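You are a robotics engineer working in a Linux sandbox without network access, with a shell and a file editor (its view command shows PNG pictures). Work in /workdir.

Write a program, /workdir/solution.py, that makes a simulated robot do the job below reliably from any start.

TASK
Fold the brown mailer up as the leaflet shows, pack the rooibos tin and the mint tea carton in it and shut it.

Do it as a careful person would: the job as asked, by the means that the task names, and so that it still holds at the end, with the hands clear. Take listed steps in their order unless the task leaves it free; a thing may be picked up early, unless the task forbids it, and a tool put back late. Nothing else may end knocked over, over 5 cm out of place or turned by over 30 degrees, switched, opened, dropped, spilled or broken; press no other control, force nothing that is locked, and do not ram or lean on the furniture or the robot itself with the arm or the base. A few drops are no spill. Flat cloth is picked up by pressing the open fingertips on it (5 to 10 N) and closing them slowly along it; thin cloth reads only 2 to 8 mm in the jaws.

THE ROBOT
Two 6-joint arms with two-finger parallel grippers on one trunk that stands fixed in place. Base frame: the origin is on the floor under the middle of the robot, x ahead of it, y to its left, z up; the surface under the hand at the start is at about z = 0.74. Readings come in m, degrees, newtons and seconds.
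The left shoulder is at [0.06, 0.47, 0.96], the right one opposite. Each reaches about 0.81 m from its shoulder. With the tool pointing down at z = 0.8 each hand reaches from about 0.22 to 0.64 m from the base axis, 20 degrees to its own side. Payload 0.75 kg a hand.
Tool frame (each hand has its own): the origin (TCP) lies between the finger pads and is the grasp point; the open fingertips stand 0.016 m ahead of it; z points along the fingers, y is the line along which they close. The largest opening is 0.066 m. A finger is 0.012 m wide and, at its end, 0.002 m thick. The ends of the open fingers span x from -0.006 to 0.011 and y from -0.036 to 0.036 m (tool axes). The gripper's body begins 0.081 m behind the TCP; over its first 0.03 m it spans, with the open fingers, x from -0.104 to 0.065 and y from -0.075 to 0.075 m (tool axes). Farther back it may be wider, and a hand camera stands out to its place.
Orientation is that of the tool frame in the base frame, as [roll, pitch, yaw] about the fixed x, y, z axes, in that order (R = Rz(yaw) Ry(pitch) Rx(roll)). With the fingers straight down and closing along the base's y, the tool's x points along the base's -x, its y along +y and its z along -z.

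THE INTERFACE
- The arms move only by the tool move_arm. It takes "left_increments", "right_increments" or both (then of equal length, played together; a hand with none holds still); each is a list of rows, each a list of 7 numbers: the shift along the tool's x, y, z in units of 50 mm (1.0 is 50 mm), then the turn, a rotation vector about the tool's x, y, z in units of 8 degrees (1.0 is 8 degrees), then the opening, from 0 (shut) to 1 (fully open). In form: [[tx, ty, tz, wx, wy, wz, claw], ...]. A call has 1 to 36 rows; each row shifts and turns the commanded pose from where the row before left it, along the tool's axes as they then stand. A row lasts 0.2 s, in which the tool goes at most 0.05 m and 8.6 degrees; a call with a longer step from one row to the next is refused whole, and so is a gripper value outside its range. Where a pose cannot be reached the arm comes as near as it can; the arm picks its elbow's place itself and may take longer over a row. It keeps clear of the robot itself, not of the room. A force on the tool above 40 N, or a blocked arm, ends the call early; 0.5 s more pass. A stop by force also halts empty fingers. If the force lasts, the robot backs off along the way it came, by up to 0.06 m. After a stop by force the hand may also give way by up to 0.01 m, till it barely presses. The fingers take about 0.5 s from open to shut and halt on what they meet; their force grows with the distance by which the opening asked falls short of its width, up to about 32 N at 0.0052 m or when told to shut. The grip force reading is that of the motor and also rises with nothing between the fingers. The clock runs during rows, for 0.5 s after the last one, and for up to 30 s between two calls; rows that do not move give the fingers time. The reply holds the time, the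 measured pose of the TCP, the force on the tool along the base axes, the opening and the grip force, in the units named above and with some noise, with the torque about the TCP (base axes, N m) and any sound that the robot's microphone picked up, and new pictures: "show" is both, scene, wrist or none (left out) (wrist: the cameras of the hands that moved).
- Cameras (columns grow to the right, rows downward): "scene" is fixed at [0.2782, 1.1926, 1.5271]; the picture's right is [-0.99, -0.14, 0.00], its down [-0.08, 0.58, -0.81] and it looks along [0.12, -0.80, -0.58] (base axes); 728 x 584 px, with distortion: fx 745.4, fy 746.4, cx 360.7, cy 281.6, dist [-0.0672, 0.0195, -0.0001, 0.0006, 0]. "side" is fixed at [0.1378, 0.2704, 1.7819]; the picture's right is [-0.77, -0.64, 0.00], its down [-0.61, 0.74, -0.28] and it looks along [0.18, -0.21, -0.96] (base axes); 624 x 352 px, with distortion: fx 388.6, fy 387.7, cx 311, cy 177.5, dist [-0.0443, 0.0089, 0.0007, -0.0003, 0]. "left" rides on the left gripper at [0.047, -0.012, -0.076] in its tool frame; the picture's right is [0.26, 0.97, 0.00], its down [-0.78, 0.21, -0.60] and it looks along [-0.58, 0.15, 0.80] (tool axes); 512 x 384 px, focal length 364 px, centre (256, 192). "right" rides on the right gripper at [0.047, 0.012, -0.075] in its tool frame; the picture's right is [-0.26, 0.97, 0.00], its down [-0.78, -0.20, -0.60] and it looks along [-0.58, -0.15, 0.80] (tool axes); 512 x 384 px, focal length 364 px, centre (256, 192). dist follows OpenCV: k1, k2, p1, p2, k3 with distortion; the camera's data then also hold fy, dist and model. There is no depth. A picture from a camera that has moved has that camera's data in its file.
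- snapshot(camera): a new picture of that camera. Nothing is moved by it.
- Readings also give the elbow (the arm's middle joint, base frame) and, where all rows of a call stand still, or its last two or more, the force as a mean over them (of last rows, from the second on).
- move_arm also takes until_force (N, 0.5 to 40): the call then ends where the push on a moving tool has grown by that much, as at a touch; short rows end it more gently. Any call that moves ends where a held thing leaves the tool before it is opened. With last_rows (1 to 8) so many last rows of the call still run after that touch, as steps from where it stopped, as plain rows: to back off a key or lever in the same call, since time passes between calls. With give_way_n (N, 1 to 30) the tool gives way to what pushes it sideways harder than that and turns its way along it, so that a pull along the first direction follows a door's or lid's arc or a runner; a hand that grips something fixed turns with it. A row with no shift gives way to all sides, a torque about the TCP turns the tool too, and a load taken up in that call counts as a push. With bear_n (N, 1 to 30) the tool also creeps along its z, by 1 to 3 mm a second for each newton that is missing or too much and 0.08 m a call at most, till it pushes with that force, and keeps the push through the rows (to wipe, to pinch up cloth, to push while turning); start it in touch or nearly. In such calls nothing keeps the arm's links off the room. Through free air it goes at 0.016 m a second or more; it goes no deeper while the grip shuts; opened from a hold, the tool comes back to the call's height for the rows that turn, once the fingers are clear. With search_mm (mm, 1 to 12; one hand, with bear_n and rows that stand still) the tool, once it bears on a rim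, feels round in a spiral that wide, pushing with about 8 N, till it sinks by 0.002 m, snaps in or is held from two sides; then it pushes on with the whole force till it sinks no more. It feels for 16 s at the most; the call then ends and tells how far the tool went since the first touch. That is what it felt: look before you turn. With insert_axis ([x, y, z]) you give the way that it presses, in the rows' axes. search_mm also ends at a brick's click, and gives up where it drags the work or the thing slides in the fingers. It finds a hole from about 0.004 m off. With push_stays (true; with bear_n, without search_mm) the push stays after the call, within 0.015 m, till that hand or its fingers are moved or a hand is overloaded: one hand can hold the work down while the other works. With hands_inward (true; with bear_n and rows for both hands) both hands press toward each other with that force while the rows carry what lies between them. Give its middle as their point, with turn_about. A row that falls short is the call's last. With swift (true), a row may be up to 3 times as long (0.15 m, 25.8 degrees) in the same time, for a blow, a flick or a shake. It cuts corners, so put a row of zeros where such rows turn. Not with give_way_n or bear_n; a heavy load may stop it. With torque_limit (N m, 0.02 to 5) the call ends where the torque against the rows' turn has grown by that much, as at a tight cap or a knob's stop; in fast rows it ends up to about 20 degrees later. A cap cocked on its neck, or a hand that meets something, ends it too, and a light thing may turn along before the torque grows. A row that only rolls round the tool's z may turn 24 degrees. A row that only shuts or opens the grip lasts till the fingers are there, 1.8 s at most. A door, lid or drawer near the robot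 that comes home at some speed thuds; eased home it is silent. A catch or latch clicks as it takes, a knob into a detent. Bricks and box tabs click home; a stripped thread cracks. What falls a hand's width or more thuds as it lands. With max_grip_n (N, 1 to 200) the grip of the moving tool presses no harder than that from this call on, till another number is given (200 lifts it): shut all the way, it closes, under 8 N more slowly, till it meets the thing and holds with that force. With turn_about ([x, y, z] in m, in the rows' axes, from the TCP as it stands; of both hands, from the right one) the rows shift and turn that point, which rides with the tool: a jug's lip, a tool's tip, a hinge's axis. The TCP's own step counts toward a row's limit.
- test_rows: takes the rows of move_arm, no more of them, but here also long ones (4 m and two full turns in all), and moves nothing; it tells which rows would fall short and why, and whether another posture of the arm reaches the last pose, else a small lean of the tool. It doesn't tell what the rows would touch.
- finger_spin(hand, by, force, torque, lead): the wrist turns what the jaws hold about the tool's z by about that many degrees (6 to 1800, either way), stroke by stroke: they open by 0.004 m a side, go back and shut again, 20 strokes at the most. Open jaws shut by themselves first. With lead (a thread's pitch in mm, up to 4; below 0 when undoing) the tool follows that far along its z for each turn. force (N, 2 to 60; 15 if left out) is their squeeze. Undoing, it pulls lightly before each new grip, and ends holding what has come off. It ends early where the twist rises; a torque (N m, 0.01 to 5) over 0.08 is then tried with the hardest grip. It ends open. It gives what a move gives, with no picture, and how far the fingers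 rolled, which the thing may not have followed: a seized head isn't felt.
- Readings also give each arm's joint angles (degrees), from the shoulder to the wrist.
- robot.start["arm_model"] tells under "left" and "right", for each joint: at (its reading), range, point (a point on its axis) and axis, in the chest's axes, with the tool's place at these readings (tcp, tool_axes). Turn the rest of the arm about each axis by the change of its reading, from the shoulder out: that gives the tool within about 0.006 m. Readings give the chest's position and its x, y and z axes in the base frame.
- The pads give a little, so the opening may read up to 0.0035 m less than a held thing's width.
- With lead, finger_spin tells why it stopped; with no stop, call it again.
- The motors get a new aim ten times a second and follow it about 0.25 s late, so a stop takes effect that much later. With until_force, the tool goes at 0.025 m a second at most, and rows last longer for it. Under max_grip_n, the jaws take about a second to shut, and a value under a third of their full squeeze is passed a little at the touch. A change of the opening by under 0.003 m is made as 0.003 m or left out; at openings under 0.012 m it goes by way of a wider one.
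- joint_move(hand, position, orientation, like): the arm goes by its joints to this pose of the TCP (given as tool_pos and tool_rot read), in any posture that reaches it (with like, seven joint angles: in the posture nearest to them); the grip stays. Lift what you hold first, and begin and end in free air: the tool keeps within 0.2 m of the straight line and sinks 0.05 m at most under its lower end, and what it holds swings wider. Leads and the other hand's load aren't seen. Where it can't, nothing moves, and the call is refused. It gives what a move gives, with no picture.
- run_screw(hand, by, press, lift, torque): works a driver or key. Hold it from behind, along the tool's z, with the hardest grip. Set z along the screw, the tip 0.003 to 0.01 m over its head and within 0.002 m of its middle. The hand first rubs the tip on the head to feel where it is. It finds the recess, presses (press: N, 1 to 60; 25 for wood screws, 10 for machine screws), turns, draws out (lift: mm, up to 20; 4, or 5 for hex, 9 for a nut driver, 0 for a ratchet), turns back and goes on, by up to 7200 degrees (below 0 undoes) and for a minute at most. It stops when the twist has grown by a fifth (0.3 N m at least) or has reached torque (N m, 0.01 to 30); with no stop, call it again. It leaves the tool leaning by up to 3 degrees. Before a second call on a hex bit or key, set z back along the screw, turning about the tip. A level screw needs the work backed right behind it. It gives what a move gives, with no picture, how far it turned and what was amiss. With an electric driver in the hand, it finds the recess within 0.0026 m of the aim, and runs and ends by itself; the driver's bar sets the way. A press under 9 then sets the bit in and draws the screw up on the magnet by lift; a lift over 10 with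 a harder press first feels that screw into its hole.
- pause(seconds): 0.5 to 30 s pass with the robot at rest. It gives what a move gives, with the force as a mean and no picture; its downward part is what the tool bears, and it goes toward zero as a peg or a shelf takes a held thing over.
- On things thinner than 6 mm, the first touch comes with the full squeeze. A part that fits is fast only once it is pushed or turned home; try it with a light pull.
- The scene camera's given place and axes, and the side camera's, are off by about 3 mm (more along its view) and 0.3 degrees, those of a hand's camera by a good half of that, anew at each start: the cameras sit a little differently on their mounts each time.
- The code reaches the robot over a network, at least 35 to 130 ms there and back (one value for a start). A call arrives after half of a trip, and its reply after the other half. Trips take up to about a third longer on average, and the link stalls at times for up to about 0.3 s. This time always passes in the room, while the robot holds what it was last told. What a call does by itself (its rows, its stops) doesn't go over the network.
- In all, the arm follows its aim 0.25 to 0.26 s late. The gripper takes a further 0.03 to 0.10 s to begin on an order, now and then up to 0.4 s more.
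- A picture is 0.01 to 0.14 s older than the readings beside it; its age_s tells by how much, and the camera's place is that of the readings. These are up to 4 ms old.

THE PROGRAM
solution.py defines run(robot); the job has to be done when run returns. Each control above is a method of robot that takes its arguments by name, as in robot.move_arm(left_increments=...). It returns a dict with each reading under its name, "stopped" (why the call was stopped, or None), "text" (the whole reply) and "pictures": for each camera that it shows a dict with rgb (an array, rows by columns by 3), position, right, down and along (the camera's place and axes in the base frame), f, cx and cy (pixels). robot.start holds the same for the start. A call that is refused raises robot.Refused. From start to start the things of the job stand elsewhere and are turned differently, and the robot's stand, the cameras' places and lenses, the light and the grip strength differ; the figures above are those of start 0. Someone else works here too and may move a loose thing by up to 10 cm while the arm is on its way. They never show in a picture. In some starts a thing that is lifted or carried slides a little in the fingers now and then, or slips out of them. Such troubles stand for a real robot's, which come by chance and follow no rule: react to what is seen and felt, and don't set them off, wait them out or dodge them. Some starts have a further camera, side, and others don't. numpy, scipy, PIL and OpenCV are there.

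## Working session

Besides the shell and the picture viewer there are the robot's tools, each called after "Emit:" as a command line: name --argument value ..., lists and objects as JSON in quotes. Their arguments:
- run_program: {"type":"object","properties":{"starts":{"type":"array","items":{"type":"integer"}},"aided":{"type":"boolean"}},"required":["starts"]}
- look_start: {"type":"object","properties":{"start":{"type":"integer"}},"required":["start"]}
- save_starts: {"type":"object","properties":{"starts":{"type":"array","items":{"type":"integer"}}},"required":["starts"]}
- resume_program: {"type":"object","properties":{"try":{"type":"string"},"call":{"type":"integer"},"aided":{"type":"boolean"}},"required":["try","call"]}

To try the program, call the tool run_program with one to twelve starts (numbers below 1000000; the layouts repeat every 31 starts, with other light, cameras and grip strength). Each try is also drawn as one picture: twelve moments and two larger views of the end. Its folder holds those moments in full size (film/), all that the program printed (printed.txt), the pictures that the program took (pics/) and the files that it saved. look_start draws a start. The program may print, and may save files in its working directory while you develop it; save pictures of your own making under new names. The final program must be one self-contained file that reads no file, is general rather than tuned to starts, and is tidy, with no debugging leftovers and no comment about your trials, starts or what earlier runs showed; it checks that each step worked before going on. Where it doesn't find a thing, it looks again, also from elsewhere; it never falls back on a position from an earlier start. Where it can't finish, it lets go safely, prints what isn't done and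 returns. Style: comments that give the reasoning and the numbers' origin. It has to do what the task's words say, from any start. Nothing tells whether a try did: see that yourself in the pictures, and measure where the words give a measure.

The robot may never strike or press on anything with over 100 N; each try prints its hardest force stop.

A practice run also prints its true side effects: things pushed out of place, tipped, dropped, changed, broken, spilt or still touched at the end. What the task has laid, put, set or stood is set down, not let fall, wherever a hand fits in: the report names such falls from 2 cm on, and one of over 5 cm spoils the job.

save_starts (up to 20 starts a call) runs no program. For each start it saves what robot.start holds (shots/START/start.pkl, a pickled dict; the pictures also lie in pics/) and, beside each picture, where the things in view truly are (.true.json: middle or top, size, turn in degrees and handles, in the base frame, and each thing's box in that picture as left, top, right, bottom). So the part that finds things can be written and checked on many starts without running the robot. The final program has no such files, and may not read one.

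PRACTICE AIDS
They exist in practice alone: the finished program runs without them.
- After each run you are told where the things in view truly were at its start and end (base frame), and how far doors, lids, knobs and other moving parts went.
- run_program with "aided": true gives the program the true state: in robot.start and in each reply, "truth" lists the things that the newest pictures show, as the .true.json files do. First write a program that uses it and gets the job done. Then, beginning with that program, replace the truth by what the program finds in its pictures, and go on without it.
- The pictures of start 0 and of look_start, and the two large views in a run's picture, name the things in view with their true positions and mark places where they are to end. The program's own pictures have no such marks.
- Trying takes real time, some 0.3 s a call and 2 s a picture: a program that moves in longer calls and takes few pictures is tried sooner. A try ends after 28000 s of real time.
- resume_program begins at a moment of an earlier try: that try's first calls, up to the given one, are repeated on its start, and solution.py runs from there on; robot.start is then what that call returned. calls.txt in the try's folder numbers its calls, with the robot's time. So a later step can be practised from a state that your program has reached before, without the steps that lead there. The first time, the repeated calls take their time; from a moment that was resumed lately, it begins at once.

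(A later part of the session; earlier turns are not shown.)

```bash
cd /workdir && cat src/4_sight.py
```

```text
# ---------------------------------------------------------------------------------------------------
# Sight
# ---------------------------------------------------------------------------------------------------

# Length and width of the two things to pack, and their common height, measured in pictures of them.
GOODS = {'rooibos tin': (0.080, 0.050), 'mint tea carton': (0.086, 0.046)}
GOODS_HEIGHT = 0.018
# The hand cameras' places on the tools, from the robot's description.
MOUNTS = {side: pose([0.0471, -0.0124 * sign(side), -0.0752],
                     frame([-0.5768, 0.1528 * sign(side), 0.8025], x=np.array([0.256 * sign(side), 0.9667, 0])))
          for side in SIDES}
# Three edges of the open +y finger that its camera sees, and three points that bound the finger's root.
FINGER_EDGES = np.array([[(-1.7, 33, 16.4), (7.8, 33, 16.4)], [(-1.7, 33, 16.4), (-18.2, 37.5, -30)],
                         [(7.8, 36.3, 16.4), (17.4, 55.6, -30)]]) / 1e3
FINGER_ROOT = np.array([(23, 38, -55), (-27, 40, -55), (23, 66, -55)]) / 1e3
# Maps of the table have cells of 5 mm and cover all that the arms can reach.
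CELL, MAP_CORNER = 0.005, np.array([-0.15, -0.75])
MAP = np.stack(np.meshgrid(np.arange(220), np.arange(300), indexing='ij'), -1) * CELL + MAP_CORNER


def cells(points):
    return tuple(np.clip(np.round((points[:, :2] - MAP_CORNER) / CELL), 0, np.subtract(MAP.shape[:2], 1)).astype(int).T)


def lens(picture, points):
    """Pixels (as array indices) of points given in the camera's own frame."""
    z = np.maximum(points[..., 2], 1e-3)
    x, y = points[..., 0] / z, points[..., 1] / z
    if 'dist' in picture:
        k1, k2, p1, p2, k3 = picture['dist']
        r = np.minimum(x * x + y * y, 2)
        gain = 1 + k1 * r + k2 * r ** 2 + k3 * r ** 3
        x, y = (x * gain + 2 * p1 * x * y + p2 * (r + 2 * x * x), y * gain + p1 * (r + 2 * y * y) + 2 * p2 * x * y)
    return np.stack([x * picture['f'] + picture['cx'], y * picture.get('fy', picture['f']) + picture['cy']], -1) - 0.5


def sample(image, pixels):
    return map_coordinates(image, [pixels[..., 1], pixels[..., 0]], order=1, cval=np.nan)


def paint(image, corners):
    cv2.fillPoly(image, [np.int32(corners * 8)], 1, cv2.LINE_8, 3)


def paint_blank(image, T, scale=1.0):
    """Draw the flat blank on a map of the table."""
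    for outline in OUTLINES.values():
        paint(image, (apply(T, outline * scale)[:, :2] - MAP_CORNER)[:, ::-1] / CELL)


def goods_corners(name):
    length, width = GOODS[name]
    return (np.array(list(np.ndindex(2, 2, 2))) - [0.5, 0.5, 0]) * [length, width, GOODS_HEIGHT]


def patches(mask):
    """The convex hulls of a mask's patches, the largest last."""
    mask = cv2.morphologyEx(np.uint8(mask), cv2.MORPH_CLOSE, np.ones((5, 5), np.uint8))
    outlines = sorted(cv2.findContours(mask, cv2.RETR_EXTERNAL, cv2.CHAIN_APPROX_SIMPLE)[0], key=cv2.contourArea)
    return [np.float32(cv2.convexHull(outline)) for outline in outlines if cv2.contourArea(outline) > 15]


def normals_of(tangents):
    return np.c_[tangents[:, 1], -tangents[:, 0]] / (np.linalg.norm(tangents, axis=1)[:, None] + 1e-12)


class View:
    """A picture, the readings it was taken at, and what each of its pixels shows.

    Colours are log(red / green) and log(blue / green) less those of the green table, which takes out
    both shade and the camera's cast. The card then lies near (0.3, -0.17), the tin near (0.8, -0.05),
    the carton near (-0.35, -0.37) and their pale labels near (0.16, 0.05).
    """

    def __init__(self, name, picture, tints, q=None, width=None):
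        self.name, self.picture, self.q, self.width = name, picture, q, width
        logs = np.log(cv2.GaussianBlur(picture['rgb'].astype(np.float32), (0, 0), 0.7) + 4)
        self.light, self.red = logs[..., 1], logs[..., 0] - logs[..., 1]
        colour = cv2.GaussianBlur(np.dstack([self.red, logs[..., 2] - logs[..., 1]]), (0, 0), 1.0)
        r, b = colour.transpose(2, 0, 1)
        greenish = (abs(r + 0.17) < 0.15) & (abs(r + b + 0.29) < 0.11) & (self.light > np.log(70))
        if name not in tints and greenish.mean() > 0.03:
            tints[name] = np.median(colour[greenish], 0)
        r, b = (colour - tints.get(name, (-0.14, -0.12))).transpose(2, 0, 1)
        self.card = (r > 0.19) & (r < 0.6) & (b < -0.08) & (b > -0.6) & (self.light > np.log(30))
        self.table = (abs(r) < 0.085) & (abs(b) < 0.07) & (self.light > np.log(40))
        self.goods = {'rooibos tin': (r > 0.4) & (b > -0.22 * r), 'mint tea carton': (r < -0.12) & (b < -0.13)}
        self.pale = (abs(r - 0.17) < 0.09) & (abs(b - 0.06) < 0.1) & (self.light > np.log(110))
        self.fingers = self.find_fingers()
        self.votes = np.float32(self.card * 1.0 - self.table) * ~self.fingers
        self.small = cv2.resize(self.votes, None, fx=1 / 4, fy=1 / 4, interpolation=cv2.INTER_AREA)

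    def find_fingers(self):
        """Where a hand camera's own fingers are, with a margin of 8 pixels."""
        mask = np.zeros(self.light.shape, np.uint8)
        if self.name in SIDES:
            finger = np.vstack([FINGER_EDGES.reshape(-1, 3), FINGER_ROOT]) - (OPEN - self.width) / 2 * Y
            for k in (1, -1):
                hull = cv2.convexHull(np.int32(lens(self.picture, apply(inv(MOUNTS[self.name]), finger * [1, k, 1]))))
                cv2.fillPoly(mask, [hull], 1)
                cv2.polylines(mask, [hull], True, 1, 16)
        return mask > 0

    def find_edges(self, pixels, normals, reach):
        """How far along each normal an evenly lit face of card ends, and whether it does within reach."""
        d = np.arange(-reach - 4, reach + 2.1, 0.5)
        line = pixels[:, None] + d[None, :, None] * normals[:, None]
        aside = 1.5 * normals_of(normals)[:, None]
        light, red, card = ((sample(image, line - aside) + sample(image, line) + sample(image, line + aside)) / 3
                            for image in (self.light, self.red, np.float32(self.card)))
        i = np.arange(8, len(d) - 4)
        even = np.exp(-((light[:, i - 8] - light[:, i - 4]) / 0.12) ** 2)
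        contrast = abs(light[:, i - 2] - light[:, i + 2]) + 2 * np.maximum(red[:, i - 2] - red[:, i + 2], 0)
        strength = np.nan_to_num(contrast * card[:, i - 6] * even)
        slope = np.nan_to_num(np.hypot(light[:, i - 1] - light[:, i + 1], red[:, i - 1] - red[:, i + 1]))
        peak = np.zeros(slope.shape, bool)
        peak[:, 1:-1] = (slope[:, 1:-1] >= slope[:, :-2]) & (slope[:, 1:-1] > slope[:, 2:])
        row = np.arange(len(pixels))
        best = (np.minimum(strength, 0.4) * peak * np.exp(-0.5 * (d[i] / reach) ** 2)).argmax(1)
        found = peak[row, best] & (strength[row, best] > 0.09)
        best = np.clip(best, 1, len(i) - 2)
        a, b, c = (slope[row, best + k] for k in (-1, 0, 1))
        return d[i][best] + 0.25 * np.clip((a - c) / (a - 2 * b + c - 1e-9), -2, 2), found


class World:
    """A Kalman filter over the arms' joint offsets, the cameras' mounts, and the mailer's pose and hinges.

    The hands lie some degrees from where they are read. Nearly all of that is a constant offset of each
    joint, which views of the blank from a few postures fix to within a millimetre at the fingertips.
    """
    OFFSETS = {'left': slice(0, 6), 'right': slice(12, 18)}
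    CAMERAS = {'left': slice(6, 12), 'right': slice(18, 24), 'scene': slice(24, 30), 'side': slice(30, 36)}
    MAILER, ANGLES, SIZE = slice(36, 39), slice(39, 55), 55

    def __init__(self, start):
        self.chain = {side: Chain(start['arm_model'][side], start['chest position']) for side in SIDES}
        # The first doubts are the errors that the robot's description gives.
        arm = [*np.radians([1.5, 1.5, 1.5, 3, 3, 3]), 0.0012, 0.0012, 0.002, 0.003, 0.003, 0.003]
        fixed = [0.003, 0.003, 0.006, 0.006, 0.006, 0.006]
        self.x = np.zeros(self.SIZE)
        self.P = np.diag(np.square(arm * 2 + fixed * 2 + [0.1, 0.1, 0.5] + [1e-4] * len(HINGES)))
        # Maps of where bare table has been seen, and of where either that or the flat blank has.
        self.bare, self.clear = np.zeros((2, *MAP.shape[:2]), bool)

    def mailer(self, x=None):
        x, y, yaw = (self.x if x is None else x)[self.MAILER]
        return on_table(x, y, np.degrees(yaw))

    def panels(self, x=None):
        x = self.x if x is None else x
        mailer = self.mailer(x)
        return {name: mailer @ T for name, T in fold(x[self.ANGLES]).items()}

    def slot(self, hinge):
        return self.ANGLES.start + HINGES.index(hinge)

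    def angle(self, hinge):
        return np.degrees(self.x[self.slot(hinge)])

    def reset(self, i, value, doubt):
        self.P[i, :] = self.P[:, i] = 0
        self.x[i], self.P[i, i] = value, doubt ** 2

    def expect(self, angles, doubt=5):
        for hinge, angle in angles.items():
            self.reset(self.slot(hinge), np.radians(angle), np.radians(doubt))

    def expect_mailer(self, T, doubt):
        """Set the mailer's pose; it turns by about 7 radians for each metre that it is shifted by mishap."""
        values = *T[:2, 3], np.arctan2(T[1, 0], T[0, 0])
        for i, value, scale in zip(range(self.MAILER.start, self.MAILER.stop), values, (1, 1, 7)):
            self.reset(i, value, doubt * scale)

    def camera(self, view, x=None):
        x = self.x if x is None else x
        if view.name in SIDES:
            T = self.chain[view.name].fk(view.q + x[self.OFFSETS[view.name]]) @ MOUNTS[view.name]
        else:
            T = pose(view.picture['position'], frame(view.picture['along'], x=np.array(view.picture['right'])))
        return nudged(T, x[self.CAMERAS[view.name]])

    # Coarse fit: the model's silhouette against the pixels of card and of table, at a quarter of the size.

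    def silhouettes(self, views, x):
        panels = self.panels(x)
        for view in views:
            mask, to_camera = np.zeros(view.small.shape, np.uint8), inv(self.camera(view, x))
            for name, T in panels.items():
                points = apply(to_camera @ T, OUTLINES[name])
                if points[:, 2].max() > 0.02:
                    points[:, 2] = np.maximum(points[:, 2], 0.02)
                    paint(mask, (lens(view.picture, points) + 0.5) / 4 - 0.5)
            yield view, mask

    def over_clear_table(self, view, x):
        f, cx, cy = (view.picture[key] / 4 for key in ('f', 'cx', 'cy'))
        from_map = [(0, CELL, MAP_CORNER[0]), (CELL, 0, MAP_CORNER[1]), (0, 0, TABLE), (0, 0, 1)]
        to_view = [(f, 0, cx - 0.5), (0, f, cy - 0.5), (0, 0, 1)] @ inv(self.camera(view, x))[:3] @ from_map
        inner = cv2.erode(np.uint8(self.clear), np.ones((5, 5), np.uint8))
        return cv2.warpPerspective(inner, to_view, view.small.shape[::-1], flags=cv2.INTER_NEAREST) > 0

    def cover(self, views, x):
        return sum((mask * view.small).sum() for view, mask in self.silhouettes(views, x))

    def mismatch(self, views, x):
        """The share of the model that lies on bare table, plus that of a band round it that shows card.

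        The floor and wooden things are as brown as card, so the band counts only over the clear table.
        """
        counts = np.zeros(4)
        for view, mask in self.silhouettes(views, x):
            core = cv2.erode(mask, np.ones((3, 3), np.uint8)) > 0
            band = cv2.dilate(mask, np.ones((11, 11), np.uint8)) > cv2.dilate(mask, np.ones((3, 3), np.uint8))
            band &= self.over_clear_table(view, x)
            counts += [(view.small[core] < -0.5).sum(), (view.small[core] > 0.5).sum(),
                       (view.small[band] > 0.5).sum(), (view.small[band] < -0.5).sum()]
        if counts[1] < 100:
            return 1.0
        return counts[0] / counts[:2].sum() + counts[2] / max(counts[2:].sum(), 1)

    def search(self, views, x, rounds=8, n=100):
        """Cross-entropy search for the best cover, along those doubts that move the outline visibly."""
        root = np.linalg.cholesky(self.P + 1e-14 * np.eye(self.SIZE))
        J = np.vstack([self.jacobian(view, x, *self.edges(view, x, hide=False)) for view in views]) @ root
        if not len(J):
            return x
        _, pixels, directions = np.linalg.svd(J / np.sqrt(len(J)), full_matrices=False)
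        basis = root @ directions[:max(1, (pixels > 1.5).sum())].T
        score = lambda y: self.cover(views, x + basis @ y) - 8 * y @ y
        rng, mean, spread = np.random.default_rng(0), np.zeros(basis.shape[1]), 1.5 * np.eye(basis.shape[1])
        best = mean
        for _ in range(rounds):
            top = np.array(sorted(rng.multivariate_normal(mean, spread, n), key=score)[-n // 8:])
            move = top.mean(0) - mean
            spread = 0.35 * spread + 0.65 * np.atleast_2d(np.cov(top.T, bias=True)) + 0.3 * np.outer(move, move)
            mean = mean + move
            best = max(best, top[-1], mean, key=score)
        return x + basis @ best

    def scan(self, views, x, hinges):
        """Try each hinge over its whole range; it leaves its expected angle only for a clearly better cover."""
        x = x.copy()
        for hinge in hinges:
            i = self.slot(hinge)

            def score(angle):
                x[i] = angle
                return self.cover(views, x) - 25 * min(abs(angle - self.x[i]) / np.radians(15), 1)
            x[i] = max([self.x[i], *np.radians(np.arange(-40 * ('ear' in hinge), 121, 4))], key=score)
        return x

    # Fine fit: the model's edges against the edges in the pictures.

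    def edges(self, view, x, hide=True):
        """The edge points that the view should show: place, panel, pixel and outward normal in the picture."""
        camera, panels = self.camera(view, x), self.panels(x)
        to_camera, eye = inv(camera), camera[:3, 3]
        owner, hinge = EDGES[:, :2].T.astype(int)
        poses = np.array(list(panels.values()))[owner]
        points, along, out = (np.einsum('nij,nj->ni', poses[:, :3, :3], EDGES[:, i:i + 3]) for i in (2, 5, 8))
        points += poses[:, :3, 3]
        facing = (poses[:, :3, 2] * (eye - points)).sum(1) / np.linalg.norm(eye - points, axis=1)
        points += poses[:, :3, 2] * (np.sign(facing) * THICK / 2)[:, None]
        local = apply(to_camera, points)
        pixels = lens(view.picture, local)
        # A face seen at under 10 degrees is too thin, and a crease shows only from 35 degrees on.
        shown = ((local[:, 2] > 0.03) & (pixels > 4).all(1) & (pixels < np.subtract(view.light.shape[::-1], 5)).all(1)
                 & (abs(facing) > 0.17) & ((hinge < 0) | (abs(x[self.ANGLES][hinge]) > 0.6)))
        shown[shown] &= ~view.fingers[tuple(pixels[shown, ::-1].astype(int).T)]
        if hide:
            shown[shown] &= first_hit(panels, eye, points[shown], owner[shown]) > 1 - 0.0015 / local[shown, 2]
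        points, pixels = points[shown], pixels[shown]
        along, out = (lens(view.picture, apply(to_camera, points + 1e-4 * v[shown])) - pixels for v in (along, out))
        normals = normals_of(along)
        return points, owner[shown], pixels, normals * np.sign((out * normals).sum(1))[:, None]

    def jacobian(self, view, x, points, owner, pixels, normals):
        """By how many pixels each edge point moves along its normal for a change of each unknown."""
        camera, J = self.camera(view, x), np.zeros((len(points), self.SIZE))
        local = apply(inv(camera), points)
        gain = np.stack([((lens(view.picture, local + 1e-6 * e) - pixels) * normals).sum(1) / 1e-6
                         for e in np.eye(3)], 1) @ camera[:3, :3].T
        about = lambda axis, point: (np.cross(axis, points - point) * gain).sum(1)
        J[:, self.CAMERAS[view.name]] = -np.column_stack(
            [gain @ camera[:3, :3], *(about(axis, camera[:3, 3]) for axis in camera[:3, :3].T)])
        if view.name in SIDES:
            _, joints, axes = self.chain[view.name].place(view.q + x[self.OFFSETS[view.name]])
            J[:, self.OFFSETS[view.name]] = -np.column_stack(list(map(about, axes, joints)))
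        J[:, self.MAILER] = np.c_[gain[:, :2], about(Z, self.mailer(x)[:3, 3])]
        panels = self.panels(x)
        for i, hinge in enumerate(HINGES):
            T, (_, point, axis, _) = panels[hinge], PANELS[hinge]
            J[:, self.slot(hinge)] = about(T[:3, :3] @ axis, apply(T, point)) * CARRIES[owner, i]
        return J

    def refine(self, views, start, prior):
        """Iterated robust Kalman update. Returns how many edge points fit, the state and its covariance.

        Each picture gets a pose error of its own (0.4 mm, 0.07 degrees), so that none is trusted too far.
        """
        n, extra = self.SIZE, np.zeros(6 * len(views))
        z, z0 = np.r_[start, extra], np.r_[prior, extra]
        known = np.diag(np.r_[np.zeros(n), np.tile([0.0004] * 3 + [0.0012] * 3, len(views)) ** -2.0])
        known[:n, :n] = np.linalg.inv(self.P)
        for reach in (12, 7, 4, 3):
            rows, errors = [], []
            for i, view in enumerate(views):
                points, owner, pixels, normals = self.edges(view, z[:n])
                J = np.zeros((len(points), len(z)))
                J[:, :n] = self.jacobian(view, z[:n], points, owner, pixels, normals)
                J[:, n + 6 * i:n + 6 * i + 6] = J[:, self.CAMERAS[view.name]]
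                error, found = view.find_edges(pixels + normals * (J[:, n:] @ z[n:])[:, None], normals, reach)
                rows.append(J[found])
                errors.append(error[found])
            J, error, change, scale = np.vstack(rows), np.concatenate(errors), np.zeros(len(z)), reach / 3.5
            for _ in range(10):
                weight = (1 + ((error - J @ change) / scale) ** 2) ** -2 / max(scale, 1.2) ** 2
                information = known + J.T @ (J * weight[:, None])
                change = np.linalg.solve(information, J.T @ (weight * error) - known @ (z - z0))
            z += change
        return (abs(error - J @ change) < 1.3).sum(), z[:n], np.linalg.inv(information)[:n, :n]

    def look(self, views, hinges=(), rounds=8, guesses=()):
        """Fit the state to the views, if it can be made to match them.

        The hinges named may be anywhere. Each guess is another set of angles that they are likely to have.
        """
        starts, fits = [self.scan(views, self.x, hinges)], []
        starts.append(self.scan(views, self.search(views, starts[0], rounds), hinges))
        for guess in guesses:
            starts.append(starts[1].copy())
            starts[-1][[self.slot(hinge) for hinge in guess]] = np.radians(list(guess.values()))
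        for start in starts:
            prior = self.x.copy()
            for hinge in hinges:
                prior[self.slot(hinge)] = start[self.slot(hinge)]
            count, x, P = self.refine(views, start, prior)
            fits.append((count * (1 - 3 * self.mismatch(views, x)), x, P))
        merit, x, P = max(fits, key=lambda fit: fit[0])
        good = bool(merit > 20 and self.mismatch(views, x) < 0.1)
        if good:
            self.x, self.P = x, P
        return good

    def fit_mount(self, view):
        """The fingers' edges are fixed to the tool, so they show how its camera sits on it."""
        lines = FINGER_EDGES - (OPEN - view.width) / 2 * Y
        lines = np.concatenate([lines, lines * [1, -1, 1]])
        along = np.repeat(lines[:, 1] - lines[:, 0], 8, 0)
        points = np.repeat(lines[:, 0], 8, 0) + np.tile(np.linspace(0.15, 0.8, 8), 6)[:, None] * along
        inside = np.repeat([[0.001, 0.041, -0.005], [0.001, -0.041, -0.005]], 24, 0)
        project = lambda mount, p: lens(view.picture, apply(inv(nudged(MOUNTS[view.name], mount)), p))
        i, grey, change = self.CAMERAS[view.name], np.exp(view.light), np.zeros(self.SIZE)
        for reach in (14, 5):
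            mount = (self.x + change)[i]
            pixels = project(mount, points)
            normals = normals_of(project(mount, points + 1e-3 * along) - pixels)
            normals *= np.sign(((pixels - project(mount, inside)) * normals).sum(1))[:, None]
            d = np.arange(-reach, reach, 0.25)
            grey_at = lambda k: sample(grey, pixels[:, None] + (d + k)[None, :, None] * normals[:, None])
            rise = np.nan_to_num(grey_at(0.7) - grey_at(-0.7)) * (grey_at(-3) < 90)  # the fingers are dark
            found = rise.max(1) > 8
            J = np.zeros((found.sum(), self.SIZE))
            J[:, i] = np.stack([((project(mount + 1e-6 * e, points) - pixels) * normals).sum(1) / 1e-6
                                for e in np.eye(6)], 1)[found]
            error, weight = d[rise.argmax(1)][found] + J @ change, np.ones(len(J))
            for _ in range(6):
                P = np.linalg.inv(np.linalg.inv(self.P) + J.T @ (J * weight[:, None]) / 4)
                change = P @ (J.T @ (weight * error)) / 4
                weight = (1 + ((error - J @ change) / 1.5) ** 2) ** -2
        self.x, self.P = self.x + change, P

    # Searches over the whole table.

    def plan(self, view, image):
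        """An image of the view's size, laid out as a map of the table."""
        local = apply(inv(self.camera(view)), np.dstack([MAP, np.full(MAP.shape[:2], TABLE + THICK / 2)]))
        pixels = np.float32(np.where(local[..., 2:] > 0.03, lens(view.picture, local), -9))
        return cv2.remap(np.float32(image), pixels[..., 0], pixels[..., 1], cv2.INTER_LINEAR)

    def map_table(self, views):
        blank = np.zeros(MAP.shape[:2], np.uint8)
        paint_blank(blank, self.mailer())
        for view in views:
            self.bare |= self.plan(view, view.table) > 0.5
        self.clear = cv2.morphologyEx(blank | self.bare, cv2.MORPH_CLOSE, np.ones((5, 5), np.uint8)) > 0

    def find_blank(self, views):
        """Match the flat blank's outline, with a rim of table 30 mm wide, at every place and turn."""
        seen, matches = np.float32(sum(self.plan(view, view.votes) for view in views).clip(-1, 1)), []
        for yaw in range(-90, 91, 3):
            shape = np.zeros((131, 131), np.uint8)
            paint_blank(shape, on_table(*MAP[65, 65], yaw))
            template = np.float32(2.0 * shape - cv2.dilate(shape, np.ones((13, 13), np.uint8)))
            _, match, _, (j, i) = cv2.minMaxLoc(cv2.matchTemplate(seen, template, cv2.TM_CCORR))
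            matches.append((match, *MAP[i + 65, j + 65], yaw))
        self.expect_mailer(on_table(*max(matches)[1:]), 0.012)

    def find_goods(self, view, name, floor=TABLE):
        """The best fit of a thing lying at that height to patches of its colour: (overlap, pose).

        The colour shows as a rim round a pale label, and glare may wash parts of it out. So all sets of the
        largest patches are tried, each with the label that it partly encloses. A perfect overlap is 1.
        """
        camera, (height, width) = self.camera(view), view.light.shape
        border = np.float32([(0, 0), (width - 1, 0), (width - 1, height - 1), (0, height - 1)])
        rims, labels = patches(view.goods[name])[-4:], patches(view.pale)
        lying = lambda v: pose([v[0] / 1e3, v[1] / 1e3, floor], turn(Z, v[2]))
        best, to_camera, corners = (0.0, None), inv(camera), goods_corners(name)
        for group in (group for n in range(1, 5) for group in combinations(rims, n)):
            hull = cv2.convexHull(np.vstack(group))
            enclosed = [part for part in labels if cv2.intersectConvexConvex(part, hull)[0] > cv2.contourArea(part) / 4]
            hull = cv2.convexHull(np.vstack([hull, *enclosed]))

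            def misfit(v):
                outline = cv2.convexHull(np.float32(lens(view.picture, apply(to_camera @ lying(v), corners))))
                both = cv2.intersectConvexConvex(outline, hull)[0]
                return -both / (cv2.intersectConvexConvex(outline, border)[0] + cv2.contourArea(hull) - both)
            centre = (hull[:, 0].mean(0) - [view.picture['cx'], view.picture['cy']]) / view.picture['f']
            ray = camera[:3, :3] @ [*centre, 1]
            place = camera[:3, 3] + ray * (floor + GOODS_HEIGHT / 2 - camera[2, 3]) / ray[2]
            if cv2.contourArea(hull) < 40 or ray[2] > -0.1 or not (0.1 < place[0] < 0.75 and abs(place[1]) < 0.7):
                continue
            for guess in sorted(([*place[:2] * 1e3, yaw] for yaw in range(0, 180, 15)), key=misfit)[:2]:
                simplex = np.vstack([guess, guess + np.diag([10, 10, 12])])
                fit = minimize(misfit, guess, method='Nelder-Mead', options={'initial_simplex': simplex, 'xatol': 0.2})
                best = max(best, (-fit.fun, lying(fit.x)), key=lambda b: b[0])
        return best
```

```bash
cd /workdir && cat src/8_job.py
```

```text
# ---------------------------------------------------------------------------------------------------
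# The job
# ---------------------------------------------------------------------------------------------------

# Poses that turn every joint a good way while the camera stays on the blank: place, azimuth, lean, yaw.
SURVEY = [pose(p, tilt(*turns)) for p, *turns in (
    ((-0.04, 0.16, 0.2), 0, 0, -20), ((0.02, 0.17, 0.13), 180, 20, -10), ((-0.04, 0.14, 0.09), 0, 0, 10),
    ((0.02, 0.2, 0.1), -90, 20, -20), ((-0.01, 0.21, 0.13), 0, 0, -75), ((0.08, 0.18, 0.13), 0, 0, -125))]


def survey(bot):
    """Find the blank, and calibrate the cameras and the arms on it. Then find the tin and the carton."""
    world = bot.world
    views = [bot.view(name, picture) for name, picture in bot.robot.start['pictures'].items()]
    fixed = [view for view in views if view.name not in SIDES]
    for view in views:
        if view.name in SIDES:
            world.fit_mount(view)
    world.find_blank(fixed)
    world.look(fixed)
    middle, fitted = on_table(0.33, np.clip(world.mailer()[1, 3], -0.04, 0.04)), []
    for i, T in enumerate(SURVEY):
        bot.run(*(hand.plan().swing(hand.from_base(middle @ sided(hand.side, T)), OPEN).stay(2) for hand in bot.hands))
        if i in (0, len(SURVEY) - 1):
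            fixed = bot.snap(bot.fixed_cameras)
            views += fixed
            if not world.look(fixed):  # the arms may have hidden it, or it has been moved
                world.find_blank(fixed)
                world.look(fixed)
        for view in bot.snap(SIDES):
            views.append(view)
            fitted += [view.name] * world.look([view])
    if min(map(fitted.count, SIDES)) < 3:
        raise Trouble('the blank is not seen clearly')
    world.map_table(views)
    for thing in bot.things:
        thing.pose = thing.sight([view for view in views if view.name not in SIDES])
        if thing.pose is None:
            thing.seek()
    for thing, hand in zip(sorted(bot.things, key=lambda thing: -thing.pose[1, 3]), bot.hands):
        thing.hand = hand


def stages(bot):
    """The leaflet's steps: what is to be done, whether it is, how to do it, and the angles to expect after."""
    world, (left, right) = bot.world, bot.hands
    over = lambda angle, *hinges: lambda: min(map(world.angle, hinges)) > angle
    pair = lambda name: [f'{side} {name}' for side in SIDES]
    yield 'find the mailer', lambda: bot.things[0].hand is not None, lambda: survey(bot)
    yield 'raise the back wall', over(78, 'back'), lambda: back_wall(left), {
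        'back': 86, 'left wing': 3, **dict.fromkeys(pair('back ear'), -15)}
    yield 'lift the front wall', over(20, 'front'), lambda: lift_front(left), {'front': 42, 'back': 82}
    yield 'raise the front wall', over(85, 'front'), lambda: front_wall(left), {
        'front': 86, **dict.fromkeys(pair('front ear'), -10)}
    for hand in bot.hands:
        both = [hand.hinge('front ear'), hand.hinge('back ear')]
        yield f'fold the {hand.side} ears in', over(80, *both), lambda: ears(hand), dict.fromkeys(both, 98)
    for hand in (right, left):
        yield (f'roll the {hand.side} wall in', lambda: side_caught(hand), lambda: side_wall(hand),
               *(side_angles(hand, *angles) for angles in (CAUGHT, ROLLED, STOOD)))
    for thing in bot.things * 3:  # in rounds, since packing one thing or squaring the tray may shift the other
        yield f'pack the {thing.name}', lambda: thing.packed and placed(bot, FOR_TRAY, 1.5), lambda: pack(thing)
    yield 'fold the tuck flap', over(45, 'tuck'), lambda: crease_tuck(left), {'tuck': 61}
    for hand in bot.hands:
        wing = hand.hinge('wing')
        yield f'fold the {wing} in', over(82, wing), lambda: fold_wing(hand), {wing: 98}
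    yield 'crease the lid', over(32, 'lid'), lambda: lean_lid(bot.nearer), {'lid': 42, 'tuck': 61}
    yield ('shut the lid', lambda: lid_angle(bot) > 88 and world.angle('tuck') > 72, lambda: shut_lid(bot.nearer.other),
           {'lid': 90, 'tuck': 90}, {'lid': 50, 'tuck': 65})


def attempt(bot, step, outcomes):
    """Do a step and look at what came of it. After any trouble the hands are first taken out."""
    for act in (step, bot.withdraw, bot.withdraw, bot.withdraw):
        try:
            act()
            return bot.watch(*outcomes)
        except Trouble as trouble:
            print('trouble:', trouble)
    raise Unfinished('the hands do not get clear, or the mailer is not seen')


def run(robot):
    bot = Bot(robot)
    for what, done, step, *outcomes in stages(bot):
        try:
            for _ in range(5):
                if not done():
                    attempt(bot, step, outcomes)
            if not done():
                raise Unfinished('it has not held after five tries')
        except (Trouble, Unfinished) as reason:
            print(f'not done, with all that follows it: {what} ({reason})')
            with suppress(Trouble, Unfinished):
                bot.withdraw()
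            return
    print('done: the mailer is folded, packed and shut')
```

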